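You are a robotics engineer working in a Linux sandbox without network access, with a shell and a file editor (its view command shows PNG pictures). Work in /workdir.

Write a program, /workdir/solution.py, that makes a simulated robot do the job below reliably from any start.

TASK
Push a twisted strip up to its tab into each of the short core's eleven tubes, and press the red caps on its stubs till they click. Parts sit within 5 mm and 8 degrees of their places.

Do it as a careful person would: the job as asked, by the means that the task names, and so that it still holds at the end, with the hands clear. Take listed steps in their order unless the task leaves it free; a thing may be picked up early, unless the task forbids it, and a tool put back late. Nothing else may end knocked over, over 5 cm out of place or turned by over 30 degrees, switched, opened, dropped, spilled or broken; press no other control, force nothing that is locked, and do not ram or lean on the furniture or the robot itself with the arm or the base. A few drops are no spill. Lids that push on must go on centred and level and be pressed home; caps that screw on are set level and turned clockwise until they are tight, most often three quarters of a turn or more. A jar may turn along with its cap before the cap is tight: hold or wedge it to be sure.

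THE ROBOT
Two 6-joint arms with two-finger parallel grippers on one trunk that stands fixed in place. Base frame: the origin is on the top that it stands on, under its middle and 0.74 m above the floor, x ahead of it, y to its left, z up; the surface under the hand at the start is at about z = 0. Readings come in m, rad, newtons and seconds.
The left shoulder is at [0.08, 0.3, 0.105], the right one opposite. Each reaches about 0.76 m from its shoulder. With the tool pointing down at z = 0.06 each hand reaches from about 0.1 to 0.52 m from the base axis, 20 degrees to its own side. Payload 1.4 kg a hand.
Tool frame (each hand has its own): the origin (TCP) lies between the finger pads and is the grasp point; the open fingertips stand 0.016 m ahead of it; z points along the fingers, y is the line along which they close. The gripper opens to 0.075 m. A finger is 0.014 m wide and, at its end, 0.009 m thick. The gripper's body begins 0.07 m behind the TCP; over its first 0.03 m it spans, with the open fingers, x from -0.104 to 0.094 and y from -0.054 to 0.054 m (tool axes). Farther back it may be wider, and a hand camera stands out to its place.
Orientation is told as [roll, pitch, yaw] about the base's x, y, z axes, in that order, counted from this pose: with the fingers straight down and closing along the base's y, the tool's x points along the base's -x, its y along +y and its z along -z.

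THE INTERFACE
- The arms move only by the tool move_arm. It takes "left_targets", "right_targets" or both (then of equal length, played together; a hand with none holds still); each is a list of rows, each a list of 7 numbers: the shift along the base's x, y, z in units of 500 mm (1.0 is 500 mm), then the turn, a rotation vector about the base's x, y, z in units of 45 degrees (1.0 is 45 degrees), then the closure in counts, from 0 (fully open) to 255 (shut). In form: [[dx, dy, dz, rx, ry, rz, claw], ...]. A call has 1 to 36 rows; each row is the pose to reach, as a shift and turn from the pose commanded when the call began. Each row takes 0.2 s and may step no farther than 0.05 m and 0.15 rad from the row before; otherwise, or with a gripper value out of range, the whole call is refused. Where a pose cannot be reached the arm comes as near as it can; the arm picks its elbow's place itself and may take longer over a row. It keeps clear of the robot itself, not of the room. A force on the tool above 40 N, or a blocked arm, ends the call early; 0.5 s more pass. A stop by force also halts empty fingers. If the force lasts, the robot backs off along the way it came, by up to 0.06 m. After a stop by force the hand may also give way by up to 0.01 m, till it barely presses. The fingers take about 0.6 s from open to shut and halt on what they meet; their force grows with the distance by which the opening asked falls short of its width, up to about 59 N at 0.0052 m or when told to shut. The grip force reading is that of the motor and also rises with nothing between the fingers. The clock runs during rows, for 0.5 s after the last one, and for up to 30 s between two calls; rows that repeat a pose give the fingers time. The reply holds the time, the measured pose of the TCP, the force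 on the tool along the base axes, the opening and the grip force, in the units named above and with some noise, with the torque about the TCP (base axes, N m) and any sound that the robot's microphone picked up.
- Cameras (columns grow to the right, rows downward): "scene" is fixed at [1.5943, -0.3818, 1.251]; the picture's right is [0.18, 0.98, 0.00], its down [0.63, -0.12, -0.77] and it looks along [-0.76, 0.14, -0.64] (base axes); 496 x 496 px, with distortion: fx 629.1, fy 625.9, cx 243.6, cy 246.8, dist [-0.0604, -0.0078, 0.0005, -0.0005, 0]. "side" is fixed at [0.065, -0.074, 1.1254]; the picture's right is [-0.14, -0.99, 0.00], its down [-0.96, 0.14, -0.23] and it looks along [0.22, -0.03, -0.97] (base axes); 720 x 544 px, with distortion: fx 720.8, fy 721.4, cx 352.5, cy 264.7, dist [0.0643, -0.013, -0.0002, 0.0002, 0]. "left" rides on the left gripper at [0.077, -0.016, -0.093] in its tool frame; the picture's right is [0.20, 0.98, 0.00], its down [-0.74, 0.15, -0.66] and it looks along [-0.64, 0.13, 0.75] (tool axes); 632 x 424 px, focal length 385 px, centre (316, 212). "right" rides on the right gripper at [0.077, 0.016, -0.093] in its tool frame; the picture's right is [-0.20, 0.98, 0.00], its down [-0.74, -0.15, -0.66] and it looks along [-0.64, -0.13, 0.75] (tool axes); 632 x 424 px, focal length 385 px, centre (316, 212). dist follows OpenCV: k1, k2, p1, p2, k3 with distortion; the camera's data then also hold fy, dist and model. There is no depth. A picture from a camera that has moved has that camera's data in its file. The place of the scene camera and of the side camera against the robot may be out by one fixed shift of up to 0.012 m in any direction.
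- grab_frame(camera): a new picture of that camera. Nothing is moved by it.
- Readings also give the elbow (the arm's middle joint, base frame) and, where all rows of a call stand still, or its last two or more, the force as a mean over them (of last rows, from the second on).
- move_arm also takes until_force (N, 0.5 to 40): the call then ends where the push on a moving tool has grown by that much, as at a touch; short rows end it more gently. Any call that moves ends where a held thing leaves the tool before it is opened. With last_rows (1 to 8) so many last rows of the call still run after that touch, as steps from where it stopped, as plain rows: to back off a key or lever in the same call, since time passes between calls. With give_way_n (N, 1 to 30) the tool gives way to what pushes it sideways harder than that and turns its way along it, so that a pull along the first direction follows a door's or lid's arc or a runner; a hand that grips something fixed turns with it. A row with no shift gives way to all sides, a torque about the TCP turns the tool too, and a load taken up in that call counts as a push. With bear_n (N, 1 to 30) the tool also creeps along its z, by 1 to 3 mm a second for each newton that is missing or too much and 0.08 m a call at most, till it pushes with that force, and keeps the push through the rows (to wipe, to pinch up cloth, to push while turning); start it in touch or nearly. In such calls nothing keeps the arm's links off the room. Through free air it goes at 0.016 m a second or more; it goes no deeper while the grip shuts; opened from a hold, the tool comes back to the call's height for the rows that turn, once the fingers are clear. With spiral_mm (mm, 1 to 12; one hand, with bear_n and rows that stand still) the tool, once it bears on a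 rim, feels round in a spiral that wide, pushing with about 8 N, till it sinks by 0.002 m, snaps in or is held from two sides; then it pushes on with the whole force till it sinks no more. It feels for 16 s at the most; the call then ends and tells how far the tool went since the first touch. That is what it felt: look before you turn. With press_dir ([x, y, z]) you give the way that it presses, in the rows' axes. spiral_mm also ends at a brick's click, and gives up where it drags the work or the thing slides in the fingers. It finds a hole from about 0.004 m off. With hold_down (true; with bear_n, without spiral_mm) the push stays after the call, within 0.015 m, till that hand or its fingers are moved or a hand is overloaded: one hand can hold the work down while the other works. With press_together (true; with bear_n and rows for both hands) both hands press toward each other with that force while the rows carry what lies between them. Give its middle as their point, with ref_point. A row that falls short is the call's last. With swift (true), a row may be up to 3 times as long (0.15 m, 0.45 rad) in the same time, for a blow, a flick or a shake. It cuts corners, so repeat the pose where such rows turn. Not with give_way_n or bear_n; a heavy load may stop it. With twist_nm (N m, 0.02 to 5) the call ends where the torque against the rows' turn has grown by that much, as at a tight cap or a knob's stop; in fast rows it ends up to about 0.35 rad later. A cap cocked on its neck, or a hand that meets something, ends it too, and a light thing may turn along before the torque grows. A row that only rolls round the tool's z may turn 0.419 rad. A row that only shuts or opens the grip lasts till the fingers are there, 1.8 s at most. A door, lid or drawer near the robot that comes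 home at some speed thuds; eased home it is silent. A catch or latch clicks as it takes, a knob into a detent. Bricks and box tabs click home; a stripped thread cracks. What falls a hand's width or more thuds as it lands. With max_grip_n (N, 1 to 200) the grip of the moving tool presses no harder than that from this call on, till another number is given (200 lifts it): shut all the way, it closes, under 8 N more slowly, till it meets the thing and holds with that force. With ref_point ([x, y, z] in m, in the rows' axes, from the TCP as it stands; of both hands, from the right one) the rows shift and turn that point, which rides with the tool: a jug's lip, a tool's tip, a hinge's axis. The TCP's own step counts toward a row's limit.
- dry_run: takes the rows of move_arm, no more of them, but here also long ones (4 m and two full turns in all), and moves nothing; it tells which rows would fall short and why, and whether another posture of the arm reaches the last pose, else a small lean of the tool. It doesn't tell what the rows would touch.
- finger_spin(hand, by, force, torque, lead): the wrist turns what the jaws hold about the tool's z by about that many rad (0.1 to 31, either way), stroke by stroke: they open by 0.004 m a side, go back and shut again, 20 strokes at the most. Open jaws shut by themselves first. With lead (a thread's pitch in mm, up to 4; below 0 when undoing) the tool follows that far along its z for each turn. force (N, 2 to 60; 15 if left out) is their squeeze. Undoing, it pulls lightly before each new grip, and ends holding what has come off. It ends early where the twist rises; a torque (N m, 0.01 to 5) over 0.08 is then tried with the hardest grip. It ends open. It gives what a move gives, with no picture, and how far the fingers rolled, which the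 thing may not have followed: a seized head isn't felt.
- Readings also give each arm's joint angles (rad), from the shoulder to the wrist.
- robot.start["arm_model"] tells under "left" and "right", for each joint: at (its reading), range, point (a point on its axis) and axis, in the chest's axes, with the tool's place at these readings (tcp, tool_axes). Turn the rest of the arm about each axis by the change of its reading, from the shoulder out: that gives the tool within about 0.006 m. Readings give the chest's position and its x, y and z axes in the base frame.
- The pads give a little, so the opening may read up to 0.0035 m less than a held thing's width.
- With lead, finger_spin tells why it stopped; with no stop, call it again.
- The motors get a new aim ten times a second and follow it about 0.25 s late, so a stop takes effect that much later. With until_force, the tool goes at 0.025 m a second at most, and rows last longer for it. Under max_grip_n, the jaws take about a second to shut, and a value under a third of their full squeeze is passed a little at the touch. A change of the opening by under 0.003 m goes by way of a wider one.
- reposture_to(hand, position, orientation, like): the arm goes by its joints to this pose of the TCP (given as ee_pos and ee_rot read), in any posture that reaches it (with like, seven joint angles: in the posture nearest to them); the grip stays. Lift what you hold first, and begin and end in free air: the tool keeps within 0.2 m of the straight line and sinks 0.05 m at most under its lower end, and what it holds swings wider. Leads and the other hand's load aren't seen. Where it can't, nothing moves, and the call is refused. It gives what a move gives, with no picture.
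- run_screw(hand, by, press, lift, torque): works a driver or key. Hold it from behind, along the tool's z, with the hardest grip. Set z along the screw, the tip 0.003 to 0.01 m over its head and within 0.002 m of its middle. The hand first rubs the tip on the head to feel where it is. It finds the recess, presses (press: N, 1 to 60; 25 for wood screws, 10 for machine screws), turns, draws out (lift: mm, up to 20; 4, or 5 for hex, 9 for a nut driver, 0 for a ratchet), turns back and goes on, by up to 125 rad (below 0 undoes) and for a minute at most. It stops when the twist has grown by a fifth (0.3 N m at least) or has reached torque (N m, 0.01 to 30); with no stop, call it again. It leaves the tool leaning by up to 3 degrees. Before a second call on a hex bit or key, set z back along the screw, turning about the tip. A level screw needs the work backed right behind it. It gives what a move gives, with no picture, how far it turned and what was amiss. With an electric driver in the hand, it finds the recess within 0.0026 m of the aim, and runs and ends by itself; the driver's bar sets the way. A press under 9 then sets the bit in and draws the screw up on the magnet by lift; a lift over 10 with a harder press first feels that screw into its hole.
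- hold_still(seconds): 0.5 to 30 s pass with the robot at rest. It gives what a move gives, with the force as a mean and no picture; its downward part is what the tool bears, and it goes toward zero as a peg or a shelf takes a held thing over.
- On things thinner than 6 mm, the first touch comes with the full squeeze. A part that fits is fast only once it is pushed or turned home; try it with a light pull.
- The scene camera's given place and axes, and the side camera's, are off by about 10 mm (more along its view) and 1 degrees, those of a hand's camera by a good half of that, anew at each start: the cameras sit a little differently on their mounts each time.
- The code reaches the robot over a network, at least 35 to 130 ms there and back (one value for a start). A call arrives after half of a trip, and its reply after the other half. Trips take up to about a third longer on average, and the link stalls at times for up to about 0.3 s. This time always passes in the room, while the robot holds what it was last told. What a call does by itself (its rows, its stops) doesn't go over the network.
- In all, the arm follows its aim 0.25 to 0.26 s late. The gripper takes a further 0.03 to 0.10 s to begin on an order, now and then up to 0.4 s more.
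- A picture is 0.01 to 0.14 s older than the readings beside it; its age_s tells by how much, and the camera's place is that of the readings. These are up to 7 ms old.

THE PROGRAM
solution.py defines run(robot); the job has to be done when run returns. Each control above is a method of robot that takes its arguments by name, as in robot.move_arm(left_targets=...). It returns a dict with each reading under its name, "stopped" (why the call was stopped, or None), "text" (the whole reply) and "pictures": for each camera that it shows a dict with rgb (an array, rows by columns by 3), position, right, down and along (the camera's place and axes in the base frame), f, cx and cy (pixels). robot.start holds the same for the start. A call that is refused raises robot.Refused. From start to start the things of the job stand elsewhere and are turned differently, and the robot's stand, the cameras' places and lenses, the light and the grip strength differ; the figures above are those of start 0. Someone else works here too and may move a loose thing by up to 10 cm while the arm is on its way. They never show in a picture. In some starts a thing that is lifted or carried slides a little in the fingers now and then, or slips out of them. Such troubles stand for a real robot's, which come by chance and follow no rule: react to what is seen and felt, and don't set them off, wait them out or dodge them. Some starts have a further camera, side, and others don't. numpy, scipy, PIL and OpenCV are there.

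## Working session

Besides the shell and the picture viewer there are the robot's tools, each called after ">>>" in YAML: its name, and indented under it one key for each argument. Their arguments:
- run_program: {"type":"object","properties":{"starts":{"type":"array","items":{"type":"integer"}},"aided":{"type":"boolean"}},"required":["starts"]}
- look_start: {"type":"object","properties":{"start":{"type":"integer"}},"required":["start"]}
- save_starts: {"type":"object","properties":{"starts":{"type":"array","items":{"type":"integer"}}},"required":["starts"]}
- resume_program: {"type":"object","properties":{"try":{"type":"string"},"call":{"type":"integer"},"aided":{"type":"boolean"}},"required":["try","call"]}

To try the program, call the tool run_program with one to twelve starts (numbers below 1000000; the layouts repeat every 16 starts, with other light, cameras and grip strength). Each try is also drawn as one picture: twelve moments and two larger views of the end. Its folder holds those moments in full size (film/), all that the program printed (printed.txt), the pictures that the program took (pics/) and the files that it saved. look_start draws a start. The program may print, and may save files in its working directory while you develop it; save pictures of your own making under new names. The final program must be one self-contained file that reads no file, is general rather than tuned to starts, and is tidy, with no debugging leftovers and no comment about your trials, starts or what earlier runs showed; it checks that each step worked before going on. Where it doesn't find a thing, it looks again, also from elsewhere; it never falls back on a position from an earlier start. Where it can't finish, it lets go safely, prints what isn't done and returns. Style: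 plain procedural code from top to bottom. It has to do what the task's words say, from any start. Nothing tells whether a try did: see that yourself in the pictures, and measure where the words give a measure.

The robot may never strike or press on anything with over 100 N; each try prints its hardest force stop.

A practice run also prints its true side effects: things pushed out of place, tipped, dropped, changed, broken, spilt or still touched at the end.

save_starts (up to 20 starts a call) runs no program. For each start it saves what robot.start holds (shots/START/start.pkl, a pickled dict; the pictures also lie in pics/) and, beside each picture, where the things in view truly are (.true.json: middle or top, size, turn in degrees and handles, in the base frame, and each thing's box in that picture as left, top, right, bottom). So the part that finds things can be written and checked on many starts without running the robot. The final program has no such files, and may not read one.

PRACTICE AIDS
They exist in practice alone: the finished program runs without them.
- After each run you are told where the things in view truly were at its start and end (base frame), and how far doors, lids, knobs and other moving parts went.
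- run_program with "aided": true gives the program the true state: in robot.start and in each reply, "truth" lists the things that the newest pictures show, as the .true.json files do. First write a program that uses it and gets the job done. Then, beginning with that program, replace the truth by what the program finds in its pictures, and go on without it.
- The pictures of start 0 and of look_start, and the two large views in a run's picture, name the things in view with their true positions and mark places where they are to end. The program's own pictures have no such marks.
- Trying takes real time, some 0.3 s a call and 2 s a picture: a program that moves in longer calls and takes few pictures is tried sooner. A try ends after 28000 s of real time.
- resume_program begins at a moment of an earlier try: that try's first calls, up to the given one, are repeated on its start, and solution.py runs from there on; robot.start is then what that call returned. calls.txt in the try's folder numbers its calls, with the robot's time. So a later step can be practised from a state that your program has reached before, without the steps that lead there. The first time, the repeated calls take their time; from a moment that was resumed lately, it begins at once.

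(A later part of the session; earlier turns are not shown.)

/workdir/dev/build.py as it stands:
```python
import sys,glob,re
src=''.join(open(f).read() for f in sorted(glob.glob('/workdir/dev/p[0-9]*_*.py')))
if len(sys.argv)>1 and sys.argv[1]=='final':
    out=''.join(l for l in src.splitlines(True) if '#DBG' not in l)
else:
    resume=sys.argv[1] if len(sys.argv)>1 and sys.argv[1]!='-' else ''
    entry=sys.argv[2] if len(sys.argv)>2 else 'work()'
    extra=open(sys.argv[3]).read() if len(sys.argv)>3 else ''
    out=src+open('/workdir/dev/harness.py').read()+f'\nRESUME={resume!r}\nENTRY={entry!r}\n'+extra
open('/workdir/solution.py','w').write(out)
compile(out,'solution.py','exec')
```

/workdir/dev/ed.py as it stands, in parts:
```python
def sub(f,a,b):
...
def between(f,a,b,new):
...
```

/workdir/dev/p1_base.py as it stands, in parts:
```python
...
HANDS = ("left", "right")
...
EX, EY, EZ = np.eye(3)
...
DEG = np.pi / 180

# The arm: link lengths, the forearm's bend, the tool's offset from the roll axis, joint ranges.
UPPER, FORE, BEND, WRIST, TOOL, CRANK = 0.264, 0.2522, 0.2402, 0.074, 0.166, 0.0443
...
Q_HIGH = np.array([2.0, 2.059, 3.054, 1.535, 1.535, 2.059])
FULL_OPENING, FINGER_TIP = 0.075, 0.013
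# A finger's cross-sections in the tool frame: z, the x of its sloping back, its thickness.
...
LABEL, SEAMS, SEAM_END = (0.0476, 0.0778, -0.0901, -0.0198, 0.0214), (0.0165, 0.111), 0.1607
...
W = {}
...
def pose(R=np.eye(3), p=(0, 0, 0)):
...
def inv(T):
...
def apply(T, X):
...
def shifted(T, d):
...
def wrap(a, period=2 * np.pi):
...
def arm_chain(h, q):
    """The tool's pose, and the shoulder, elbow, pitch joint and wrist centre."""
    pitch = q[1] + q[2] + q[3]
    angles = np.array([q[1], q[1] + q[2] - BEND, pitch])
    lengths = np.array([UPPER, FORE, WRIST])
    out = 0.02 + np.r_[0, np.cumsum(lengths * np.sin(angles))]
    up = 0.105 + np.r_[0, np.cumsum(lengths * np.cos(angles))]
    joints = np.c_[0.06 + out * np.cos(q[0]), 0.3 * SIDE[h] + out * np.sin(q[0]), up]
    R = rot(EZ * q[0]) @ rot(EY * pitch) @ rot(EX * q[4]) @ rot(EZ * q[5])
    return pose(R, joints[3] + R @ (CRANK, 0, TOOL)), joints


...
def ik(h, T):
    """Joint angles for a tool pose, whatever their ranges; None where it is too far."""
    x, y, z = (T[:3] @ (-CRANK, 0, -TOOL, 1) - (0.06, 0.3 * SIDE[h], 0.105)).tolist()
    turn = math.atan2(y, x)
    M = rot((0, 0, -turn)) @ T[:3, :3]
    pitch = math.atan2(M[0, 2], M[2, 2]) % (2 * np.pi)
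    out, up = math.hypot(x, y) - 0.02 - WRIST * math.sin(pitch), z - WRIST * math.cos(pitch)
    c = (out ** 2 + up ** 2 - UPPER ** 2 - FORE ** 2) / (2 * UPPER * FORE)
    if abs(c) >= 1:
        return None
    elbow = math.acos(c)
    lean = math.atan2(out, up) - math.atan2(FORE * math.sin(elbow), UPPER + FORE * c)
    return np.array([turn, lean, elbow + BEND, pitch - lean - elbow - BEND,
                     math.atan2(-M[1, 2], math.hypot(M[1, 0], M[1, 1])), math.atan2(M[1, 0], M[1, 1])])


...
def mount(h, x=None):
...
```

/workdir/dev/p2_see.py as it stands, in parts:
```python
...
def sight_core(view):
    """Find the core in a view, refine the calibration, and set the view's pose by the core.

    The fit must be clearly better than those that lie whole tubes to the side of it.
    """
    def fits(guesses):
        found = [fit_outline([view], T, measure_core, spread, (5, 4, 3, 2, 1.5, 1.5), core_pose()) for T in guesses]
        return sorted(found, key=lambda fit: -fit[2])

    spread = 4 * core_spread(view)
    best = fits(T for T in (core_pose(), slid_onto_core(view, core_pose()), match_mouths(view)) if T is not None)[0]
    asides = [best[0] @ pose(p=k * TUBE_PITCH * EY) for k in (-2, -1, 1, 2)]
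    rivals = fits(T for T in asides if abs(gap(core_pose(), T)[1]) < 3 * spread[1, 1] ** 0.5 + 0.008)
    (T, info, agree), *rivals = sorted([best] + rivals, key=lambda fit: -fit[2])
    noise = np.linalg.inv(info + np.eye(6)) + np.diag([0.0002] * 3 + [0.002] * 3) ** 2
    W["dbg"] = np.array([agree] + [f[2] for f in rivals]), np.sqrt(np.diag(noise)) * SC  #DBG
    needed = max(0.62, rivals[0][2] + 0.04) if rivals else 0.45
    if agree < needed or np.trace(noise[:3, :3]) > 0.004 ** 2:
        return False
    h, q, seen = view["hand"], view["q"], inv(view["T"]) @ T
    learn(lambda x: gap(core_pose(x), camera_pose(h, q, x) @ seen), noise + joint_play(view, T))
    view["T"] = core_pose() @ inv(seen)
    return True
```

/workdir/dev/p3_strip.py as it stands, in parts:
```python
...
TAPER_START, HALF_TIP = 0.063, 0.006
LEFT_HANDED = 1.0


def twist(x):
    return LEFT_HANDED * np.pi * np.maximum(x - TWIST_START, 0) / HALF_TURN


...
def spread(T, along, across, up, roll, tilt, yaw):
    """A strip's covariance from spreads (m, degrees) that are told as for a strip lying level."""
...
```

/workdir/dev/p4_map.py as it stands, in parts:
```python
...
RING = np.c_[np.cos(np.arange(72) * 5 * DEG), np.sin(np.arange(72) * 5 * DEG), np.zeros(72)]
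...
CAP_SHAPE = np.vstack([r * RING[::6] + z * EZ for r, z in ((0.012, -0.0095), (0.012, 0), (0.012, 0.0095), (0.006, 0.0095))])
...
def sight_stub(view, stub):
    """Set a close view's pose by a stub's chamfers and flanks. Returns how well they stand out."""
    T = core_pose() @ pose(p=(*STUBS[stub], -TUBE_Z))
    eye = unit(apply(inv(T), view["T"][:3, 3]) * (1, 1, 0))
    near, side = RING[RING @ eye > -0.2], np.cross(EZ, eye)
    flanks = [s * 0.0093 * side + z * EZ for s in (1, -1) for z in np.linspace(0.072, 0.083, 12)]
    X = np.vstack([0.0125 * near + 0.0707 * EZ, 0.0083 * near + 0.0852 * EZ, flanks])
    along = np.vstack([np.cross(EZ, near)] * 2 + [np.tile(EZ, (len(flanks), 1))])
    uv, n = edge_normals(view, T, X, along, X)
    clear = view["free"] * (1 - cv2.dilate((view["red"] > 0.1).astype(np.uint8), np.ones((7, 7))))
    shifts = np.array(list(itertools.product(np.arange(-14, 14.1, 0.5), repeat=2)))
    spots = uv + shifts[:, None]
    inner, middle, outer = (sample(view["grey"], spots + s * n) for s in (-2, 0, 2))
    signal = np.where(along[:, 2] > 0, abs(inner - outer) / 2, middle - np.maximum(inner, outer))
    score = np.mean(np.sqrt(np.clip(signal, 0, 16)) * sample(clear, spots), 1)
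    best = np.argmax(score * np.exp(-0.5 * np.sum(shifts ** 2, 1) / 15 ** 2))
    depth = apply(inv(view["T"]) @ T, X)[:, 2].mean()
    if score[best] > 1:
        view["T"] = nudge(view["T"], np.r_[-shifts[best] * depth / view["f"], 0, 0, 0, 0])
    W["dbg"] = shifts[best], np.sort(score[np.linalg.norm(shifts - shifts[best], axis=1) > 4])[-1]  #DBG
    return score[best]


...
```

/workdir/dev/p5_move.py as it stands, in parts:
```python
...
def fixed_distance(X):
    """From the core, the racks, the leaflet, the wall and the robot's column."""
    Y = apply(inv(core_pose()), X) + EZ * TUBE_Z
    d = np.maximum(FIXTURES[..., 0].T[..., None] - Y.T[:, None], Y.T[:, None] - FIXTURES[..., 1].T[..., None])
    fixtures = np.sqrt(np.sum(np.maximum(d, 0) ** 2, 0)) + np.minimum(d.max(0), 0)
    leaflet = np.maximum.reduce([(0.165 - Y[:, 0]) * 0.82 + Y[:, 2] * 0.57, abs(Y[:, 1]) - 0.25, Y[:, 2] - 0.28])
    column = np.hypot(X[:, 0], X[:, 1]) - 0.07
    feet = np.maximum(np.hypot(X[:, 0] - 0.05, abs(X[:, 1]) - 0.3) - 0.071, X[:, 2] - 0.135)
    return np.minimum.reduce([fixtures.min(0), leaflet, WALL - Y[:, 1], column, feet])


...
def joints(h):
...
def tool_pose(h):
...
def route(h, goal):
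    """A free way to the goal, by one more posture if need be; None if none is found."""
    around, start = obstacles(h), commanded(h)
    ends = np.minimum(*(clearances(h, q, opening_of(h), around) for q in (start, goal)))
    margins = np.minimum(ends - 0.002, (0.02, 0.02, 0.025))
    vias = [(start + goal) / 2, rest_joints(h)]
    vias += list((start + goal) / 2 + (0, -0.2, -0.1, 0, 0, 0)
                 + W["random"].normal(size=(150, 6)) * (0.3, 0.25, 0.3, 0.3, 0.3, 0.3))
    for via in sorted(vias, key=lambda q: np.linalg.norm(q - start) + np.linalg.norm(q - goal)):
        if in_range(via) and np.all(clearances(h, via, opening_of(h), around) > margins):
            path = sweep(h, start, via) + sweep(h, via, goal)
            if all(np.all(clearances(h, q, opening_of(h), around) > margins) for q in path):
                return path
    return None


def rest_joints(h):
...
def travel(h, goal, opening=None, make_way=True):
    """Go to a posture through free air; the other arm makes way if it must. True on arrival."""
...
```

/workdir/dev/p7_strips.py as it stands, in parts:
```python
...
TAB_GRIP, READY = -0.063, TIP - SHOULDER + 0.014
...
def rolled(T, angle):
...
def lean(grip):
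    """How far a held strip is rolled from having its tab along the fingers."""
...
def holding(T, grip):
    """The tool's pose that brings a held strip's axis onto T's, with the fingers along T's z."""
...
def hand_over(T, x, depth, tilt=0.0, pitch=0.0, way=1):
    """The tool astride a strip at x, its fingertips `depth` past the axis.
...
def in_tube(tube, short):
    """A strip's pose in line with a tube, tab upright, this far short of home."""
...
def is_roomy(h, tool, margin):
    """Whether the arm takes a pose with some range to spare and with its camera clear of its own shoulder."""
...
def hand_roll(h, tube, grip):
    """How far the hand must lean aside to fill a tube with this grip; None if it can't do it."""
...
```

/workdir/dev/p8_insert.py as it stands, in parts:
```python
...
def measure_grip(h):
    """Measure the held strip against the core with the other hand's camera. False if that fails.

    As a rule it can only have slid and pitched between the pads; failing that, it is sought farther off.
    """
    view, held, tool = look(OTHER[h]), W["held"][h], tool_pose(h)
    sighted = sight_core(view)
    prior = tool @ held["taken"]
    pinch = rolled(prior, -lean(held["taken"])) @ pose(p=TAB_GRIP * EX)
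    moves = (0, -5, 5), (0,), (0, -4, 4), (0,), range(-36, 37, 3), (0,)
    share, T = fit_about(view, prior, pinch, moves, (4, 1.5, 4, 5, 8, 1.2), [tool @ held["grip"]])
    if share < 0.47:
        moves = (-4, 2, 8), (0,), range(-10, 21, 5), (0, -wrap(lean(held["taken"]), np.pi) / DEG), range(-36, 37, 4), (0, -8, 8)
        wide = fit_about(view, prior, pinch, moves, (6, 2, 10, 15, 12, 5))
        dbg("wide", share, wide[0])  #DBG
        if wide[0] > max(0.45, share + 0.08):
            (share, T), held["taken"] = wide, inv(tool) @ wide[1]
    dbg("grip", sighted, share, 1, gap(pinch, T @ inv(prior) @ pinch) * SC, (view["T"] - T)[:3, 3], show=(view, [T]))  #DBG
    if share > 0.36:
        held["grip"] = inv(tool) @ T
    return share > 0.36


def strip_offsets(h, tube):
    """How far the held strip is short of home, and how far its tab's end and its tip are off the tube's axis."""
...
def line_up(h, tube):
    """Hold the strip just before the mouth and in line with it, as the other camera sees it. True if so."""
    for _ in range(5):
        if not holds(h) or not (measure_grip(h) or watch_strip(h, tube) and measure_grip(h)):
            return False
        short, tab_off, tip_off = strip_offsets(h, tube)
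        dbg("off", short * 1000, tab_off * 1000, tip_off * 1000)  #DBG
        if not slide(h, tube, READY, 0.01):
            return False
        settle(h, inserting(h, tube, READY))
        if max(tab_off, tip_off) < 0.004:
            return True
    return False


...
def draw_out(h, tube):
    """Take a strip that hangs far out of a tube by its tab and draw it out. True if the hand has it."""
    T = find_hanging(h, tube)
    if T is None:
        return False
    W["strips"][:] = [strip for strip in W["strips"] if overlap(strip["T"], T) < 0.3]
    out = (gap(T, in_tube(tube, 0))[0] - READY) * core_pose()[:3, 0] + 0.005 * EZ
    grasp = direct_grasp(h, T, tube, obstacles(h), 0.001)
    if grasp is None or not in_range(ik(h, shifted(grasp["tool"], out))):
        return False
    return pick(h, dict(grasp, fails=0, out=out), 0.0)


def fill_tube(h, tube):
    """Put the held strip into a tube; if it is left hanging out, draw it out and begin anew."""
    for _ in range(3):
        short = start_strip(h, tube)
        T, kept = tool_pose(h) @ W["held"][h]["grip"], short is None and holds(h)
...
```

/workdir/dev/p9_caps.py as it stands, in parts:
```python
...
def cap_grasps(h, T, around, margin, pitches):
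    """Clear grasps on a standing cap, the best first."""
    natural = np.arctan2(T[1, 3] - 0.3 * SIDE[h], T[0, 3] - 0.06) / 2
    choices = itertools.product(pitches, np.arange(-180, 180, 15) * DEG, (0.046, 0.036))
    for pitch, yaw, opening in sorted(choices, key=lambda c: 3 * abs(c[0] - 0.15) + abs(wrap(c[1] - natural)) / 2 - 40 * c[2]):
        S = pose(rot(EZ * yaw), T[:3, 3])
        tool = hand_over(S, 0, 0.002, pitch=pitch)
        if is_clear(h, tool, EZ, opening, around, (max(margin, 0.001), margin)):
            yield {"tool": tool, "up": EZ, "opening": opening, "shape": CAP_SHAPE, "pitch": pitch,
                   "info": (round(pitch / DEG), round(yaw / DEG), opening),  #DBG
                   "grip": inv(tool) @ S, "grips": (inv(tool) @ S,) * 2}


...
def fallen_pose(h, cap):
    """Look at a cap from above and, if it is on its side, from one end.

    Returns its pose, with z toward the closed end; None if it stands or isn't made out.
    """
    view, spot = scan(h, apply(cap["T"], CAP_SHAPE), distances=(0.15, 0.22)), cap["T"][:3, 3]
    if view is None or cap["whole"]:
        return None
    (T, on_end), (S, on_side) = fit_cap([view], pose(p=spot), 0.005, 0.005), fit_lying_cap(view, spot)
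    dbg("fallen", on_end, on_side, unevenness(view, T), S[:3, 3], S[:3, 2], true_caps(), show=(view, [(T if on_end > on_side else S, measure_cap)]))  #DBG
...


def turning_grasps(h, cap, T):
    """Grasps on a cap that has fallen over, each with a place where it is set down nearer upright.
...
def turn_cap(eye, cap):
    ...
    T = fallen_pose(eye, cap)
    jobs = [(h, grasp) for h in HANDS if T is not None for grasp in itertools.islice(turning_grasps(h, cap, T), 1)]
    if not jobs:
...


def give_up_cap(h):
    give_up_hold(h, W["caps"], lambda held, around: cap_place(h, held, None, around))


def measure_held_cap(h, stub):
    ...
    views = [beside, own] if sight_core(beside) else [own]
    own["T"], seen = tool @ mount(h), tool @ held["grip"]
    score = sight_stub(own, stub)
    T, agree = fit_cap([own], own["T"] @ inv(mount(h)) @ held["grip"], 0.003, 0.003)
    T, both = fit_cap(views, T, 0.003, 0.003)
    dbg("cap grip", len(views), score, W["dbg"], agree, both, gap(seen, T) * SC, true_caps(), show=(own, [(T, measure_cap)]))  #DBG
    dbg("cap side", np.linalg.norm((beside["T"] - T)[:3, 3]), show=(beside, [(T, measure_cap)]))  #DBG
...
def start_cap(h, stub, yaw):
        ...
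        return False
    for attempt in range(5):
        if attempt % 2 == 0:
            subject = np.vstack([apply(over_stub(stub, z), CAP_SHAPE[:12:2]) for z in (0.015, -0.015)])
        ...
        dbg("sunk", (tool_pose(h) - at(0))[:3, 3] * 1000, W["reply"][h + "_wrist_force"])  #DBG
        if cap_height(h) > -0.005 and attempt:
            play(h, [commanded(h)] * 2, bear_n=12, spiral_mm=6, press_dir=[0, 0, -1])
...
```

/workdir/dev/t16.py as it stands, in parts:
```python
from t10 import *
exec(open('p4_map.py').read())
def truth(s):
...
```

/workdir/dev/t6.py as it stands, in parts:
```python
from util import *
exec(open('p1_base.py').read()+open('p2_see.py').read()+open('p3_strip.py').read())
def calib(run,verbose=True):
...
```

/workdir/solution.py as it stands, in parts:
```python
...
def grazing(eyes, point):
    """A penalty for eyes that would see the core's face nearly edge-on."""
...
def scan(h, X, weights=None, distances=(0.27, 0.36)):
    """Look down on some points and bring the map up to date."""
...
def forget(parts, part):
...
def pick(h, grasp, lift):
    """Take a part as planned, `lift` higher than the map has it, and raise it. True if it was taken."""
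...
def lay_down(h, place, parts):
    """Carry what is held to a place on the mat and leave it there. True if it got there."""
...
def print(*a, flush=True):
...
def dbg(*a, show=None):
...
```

```bash
cd /workdir/dev; mkdir -p bak036; cp p*.py bak036/; cat > /tmp/e1.py <<'EOF'
from ed import *
sub('p5_move.py','column = np.hypot(X[:, 0], X[:, 1]) - 0.07','column = np.hypot(X[:, 0], X[:, 1]) - 0.08')
sub('p9_caps.py','''    view, spot = scan(h, apply(cap["T"], CAP_SHAPE), distances=(0.15, 0.22)), cap["T"][:3, 3]
    if view is None''','''    X = apply(cap["T"], CAP_SHAPE)
    view = scan(h, X, distances=(0.15, 0.22)) or scan(h, X, distances=(0.18, 0.3))
    spot = cap["T"][:3, 3]
    if view is None''')
between('p9_caps.py','    jobs = [(h, grasp) for h in HANDS if T is not None','def give_up_cap','''    if T is None:
        return
    jobs = [(h, grasp) for h in HANDS for grasp in itertools.islice(turning_grasps(h, cap, T), 3)]
    for h, grasp in sorted(jobs, key=lambda job: -job[1]["gain"] - 0.1 * (job[0] == eye)):
        dbg("turn", h, grasp["info"], grasp["place"][1][:3, 3])  #DBG
        if travel(h, ik(h, shifted(grasp["tool"], 0.04 * EZ)), grasp["opening"]):
            if pick(h, grasp, cap["lift"]):
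                forget(W["caps"], cap)
                if not lay_down(h, grasp["place"], W["caps"]):
                    give_up_cap(h)
            return


''')
# tidying
sub('p3_strip.py','LEFT_HANDED = 1.0\n','')
sub('p3_strip.py','return LEFT_HANDED * np.pi','return np.pi')
sub('p3_strip.py','LEFT_HANDED * ','')
sub('p2_see.py','measure_core, spread, (5','measure_core, cov, (5')
sub('p2_see.py','spread = 4 * core_spread','cov = 4 * core_spread')
sub('p2_see.py','3 * spread[1, 1]','3 * cov[1, 1]')
sub('p1_base.py','    joints = np.c_[0.06','    places = np.c_[0.06')
sub('p1_base.py','return pose(R, joints[3] + R @ (CRANK, 0, TOOL)), joints','return pose(R, places[3] + R @ (CRANK, 0, TOOL)), places')
sub('p9_caps.py','''    for attempt in range(5):
        if attempt % 2 == 0:''','''    for tries in range(5):
        if tries % 2 == 0:''')
sub('p9_caps.py','-0.005 and attempt:','-0.005 and tries:')
sub('p8_insert.py','''    sighted = sight_core(view)
    prior =''','''    sight_core(view)
    prior =''')
sub('p8_insert.py','dbg("grip", sighted, share','dbg("grip", W["dbg"][0][0], share')
sub('p9_caps.py','''    own["T"], seen = tool @ mount(h), tool @ held["grip"]
    score = sight_stub(own, stub)''','''    own["T"] = tool @ mount(h)
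    seen = tool @ held["grip"]  #DBG
    sight_stub(own, stub)''')
sub('p9_caps.py','len(views), score, W','len(views), W')
sub('p4_map.py','''Returns how well they stand out."""''','''"""''')
sub('p4_map.py','flanks. """','flanks."""')
sub('p4_map.py','''[-1]  #DBG
    return score[best]
''','''[-1], score[best]  #DBG
''')
EOF
PYTHONPATH=.:$PYTHONPATH python /tmp/e1.py; python build.py final; python -m pyflakes /workdir/solution.py; awk 'length>120{print FILENAME":"FNR": "$0}' p*.py | grep -v '#DBG'
cat > unused.py <<'EOF'
import ast,re,sys,builtins
src=open('/workdir/solution.py').read(); t=ast.parse(src)
loads={n.id for n in ast.walk(t) if isinstance(n,ast.Name) and isinstance(n.ctx,ast.Load)}
top=set()
for n in t.body:
    if isinstance(n,ast.FunctionDef): top.add(n.name)
    elif isinstance(n,ast.Assign): top|={m.id for x in n.targets for m in ast.walk(x) if isinstance(m,ast.Name)}
    elif isinstance(n,(ast.Import,ast.ImportFrom)): top|={a.asname or a.name for a in n.names}
print('unused top',top-loads)
stores=set()
for f in t.body:
    if isinstance(f,ast.FunctionDef):
        st={n.id for n in ast.walk(f) if isinstance(n,ast.Name) and isinstance(n.ctx,ast.Store)}|{a.arg for n in ast.walk(f) if isinstance(n,ast.arguments) for a in n.args+([n.vararg] if n.vararg else [])+([n.kwarg] if n.kwarg else [])}|{n.name for n in ast.walk(f) if isinstance(n,(ast.FunctionDef,ast.ExceptHandler)) and n is not f}
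        ld={n.id for n in ast.walk(f) if isinstance(n,ast.Name) and isinstance(n.ctx,ast.Load)}
        if st-ld-{'_',None}: print(f.name,'unused',st-ld-{'_'})
        if st&top: print(f.name,'shadows',st&top)
        if ld-st-top-set(dir(builtins)): print(f.name,'UNDEFINED',ld-st-top-set(dir(builtins)))
print(len(src.splitlines()),'lines', [w for w in('dbg','checkpoint','traceback','DBG','"info"') if w in src])
EOF
python unused.py
```

```text
p2_see.py:126:         lines.append(((x + 0.0075 + 0.004 * side, side * SEAM_END), (x + 0.0075 - 0.004 * side, side * SEAM_END), 0.002, 1))
p3_strip.py:194:     """Poses of a strip in a tube, by how well its edges match contrasts: for each roll the best, and the best near home."""
p4_map.py:9: CAP_SHAPE = np.vstack([r * RING[::6] + z * EZ for r, z in ((0.012, -0.0095), (0.012, 0), (0.012, 0.0095), (0.006, 0.0095))])
p7_strips.py:225:         if all(is_roomy(h, holding(rolled(in_tube(tube, short), roll), grip), margin) for short in (READY + 0.005, 0.015)):
p7_strips.py:232:     return any(hand_roll(h, tube, inv(hand_over(np.eye(4), TAB_GRIP, 0.004, pitch=p * DEG))) is not None for p in (15, -3))
p8_insert.py:12:         penalties += grazing(eyes, middle) + 0.2 * (np.linalg.norm(eyes - (tool_pose(eye) @ mount(eye))[:3, 3], axis=1) < 0.04)
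p8_insert.py:67:         moves = (-4, 2, 8), (0,), range(-10, 21, 5), (0, -wrap(lean(held["taken"]), np.pi) / DEG), range(-36, 37, 4), (0, -8, 8)
p9_caps.py:12:     for pitch, yaw, opening in sorted(choices, key=lambda c: 3 * abs(c[0] - 0.15) + abs(wrap(c[1] - natural)) / 2 - 40 * c[2]):
p9_caps.py:245:         W["clicked"][stub] = (proud is None and heard) or (proud is not None and proud < 0.002 and (heard or presses > 0))
unused top {'run'}
ik shadows {'lean'}
rest_joints unused {'h'}
lean shadows {'grip'}
holding shadows {'grip'}
strip_grasps shadows {'grip'}
hand_roll shadows {'grip'}
line_up unused {'short'}
start_strip unused {'tab_off'}
stub_yaw shadows {'grip'}
2279 lines []
python3.13: No module named pyflakes
```

```bash
cd /workdir/dev; cat > /tmp/e1.py <<'EOF'
from ed import *
import re,glob
for f in glob.glob('p[0-9]*_*.py'):
    s=open(f).read()
    s=re.sub(r'(?<![\w"])grip\(h,', 'set_jaws(h,', s).replace('rest_joints(h)','REST')
    open(f,'w').write(s)
sub('p5_move.py','''def REST:
    return np.array([0.0, -0.45, 1.55, 1.4, 0.0, 0.0])


''','')
sub('p1_base.py','FULL_OPENING, FINGER_TIP =','REST = np.array([0.0, -0.45, 1.55, 1.4, 0.0, 0.0])\nFULL_OPENING, FINGER_TIP =')
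sub('p1_base.py','joint ranges.','joint ranges, rest.')
sub('p1_base.py',"# The arm: link lengths, the forearm's bend, the tool's offset from the roll axis, joint ranges, rest.","# The arm: link lengths, the forearm's bend, the tool's offset from the roll axis; joint ranges and the rest posture.")
sub('p1_base.py','    lean = math.atan2(out','    shoulder = math.atan2(out')
sub('p1_base.py','[turn, lean, elbow + BEND, pitch - lean - elbow','[turn, shoulder, elbow + BEND, pitch - shoulder - elbow')
sub('p2_see.py','''        lines.append(((x + 0.0075 + 0.004 * side, side * SEAM_END), (x + 0.0075 - 0.004 * side, side * SEAM_END), 0.002, 1))''',
'''        lines.append((*[(x + 0.0075 + d * side, side * SEAM_END) for d in (0.004, -0.004)], 0.002, 1))''')
sub('p3_strip.py','''Poses of a strip in a tube, by how well its edges match contrasts: for each roll the best, and the best near home.''','''Poses of a strip in a tube whose edges match contrasts: for each roll the best, and the best near home.''')
sub('p4_map.py','''np.vstack([r * RING[::6] + z * EZ for r, z in''','''np.vstack([r * RING[::6] + z * EZ
                       for r, z in''')
sub('p7_strips.py','''        if all(is_roomy(h, holding(rolled(in_tube(tube, short), roll), grip), margin) for short in (READY + 0.005, 0.015)):''',
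'''        ends = [holding(rolled(in_tube(tube, short), roll), grip) for short in (READY + 0.005, 0.015)]
        if all(is_roomy(h, tool, margin) for tool in ends):''')
sub('p7_strips.py','''    return any(hand_roll(h, tube, inv(hand_over(np.eye(4), TAB_GRIP, 0.004, pitch=p * DEG))) is not None for p in (15, -3))''',
'''    grips = [inv(hand_over(np.eye(4), TAB_GRIP, 0.004, pitch=pitch * DEG)) for pitch in (15, -3)]
    return any(hand_roll(h, tube, grip) is not None for grip in grips)''')
sub('p8_insert.py','''        penalties += grazing(eyes, middle) + 0.2 * (np.linalg.norm(eyes - (tool_pose(eye) @ mount(eye))[:3, 3], axis=1) < 0.04)''',
'''        same_place = np.linalg.norm(eyes - (tool_pose(eye) @ mount(eye))[:3, 3], axis=1) < 0.04
        penalties += grazing(eyes, middle) + 0.2 * same_place''')
sub('p8_insert.py','''        moves = (-4, 2, 8), (0,), range(-10, 21, 5), (0, -wrap(lean(held["taken"]), np.pi) / DEG), range(-36, 37, 4), (0, -8, 8)''',
'''        rolls = 0, -wrap(lean(held["taken"]), np.pi) / DEG
        moves = (-4, 2, 8), (0,), range(-10, 21, 5), rolls, range(-36, 37, 4), (0, -8, 8)''')
sub('p9_caps.py','''    choices = itertools.product(pitches, np.arange(-180, 180, 15) * DEG, (0.046, 0.036))
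    for pitch, yaw, opening in sorted(choices, key=lambda c: 3 * abs(c[0] - 0.15) + abs(wrap(c[1] - natural)) / 2 - 40 * c[2]):''',
'''    choices = list(itertools.product(pitches, np.arange(-180, 180, 15) * DEG, (0.046, 0.036)))
    choices.sort(key=lambda c: 3 * abs(c[0] - 0.15) + abs(wrap(c[1] - natural)) / 2 - 40 * c[2])
    for pitch, yaw, opening in choices:''')
sub('p9_caps.py','''(proud is None and heard) or (proud is not None and proud < 0.002 and (heard or presses > 0))''','''heard if proud is None else proud < 0.002 and (heard or presses > 0)''')
sub('p8_insert.py','''        short, tab_off, tip_off = strip_offsets(h, tube)
        dbg("off", short * 1000, tab_off * 1000, tip_off * 1000)  #DBG''','''        off = max(strip_offsets(h, tube)[1:])
        dbg("off", *np.array(strip_offsets(h, tube)) * 1000)  #DBG''')
sub('p8_insert.py','if max(tab_off, tip_off) < 0.004:','if off < 0.004:')
sub('p8_insert.py','''        short, tab_off, tip_off = strip_offsets(h, tube)
        dbg("enter", seen, short * 1000, tab_off * 1000, tip_off * 1000,''','''        short, _, tip_off = strip_offsets(h, tube)
        dbg("enter", seen, *np.array(strip_offsets(h, tube)) * 1000,''')
EOF
PYTHONPATH=.:$PYTHONPATH python /tmp/e1.py; python build.py final; python unused.py; awk 'length>120' /workdir/solution.py; python build.py; timeout 500 python fake.py 6 | tail -5
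```

```text
unused top {'run'}
2282 lines []Traceback (most recent call last):
  File "/workdir/dev/fake.py", line 24, in <module>
    for h in HANDS: assert route(h,rest_joints(h)) is not None; put(h,rest_joints(h))
                                   ^^^^^^^^^^^
NameError: name 'rest_joints' is not defined
```

```bash
cd /workdir/dev; sed -i 's/rest_joints(h)/REST/g' fake.py; timeout 550 python fake.py 6 | tail -5; python build.py final; cp /workdir/solution.py /workdir/dev/final_a.py
```

```text
6 [ 0.36  -0.156] R rs- Re R R R rn- R R ls R L ls- R le- Re 21 lr lr lr r r r r r r r r []
```

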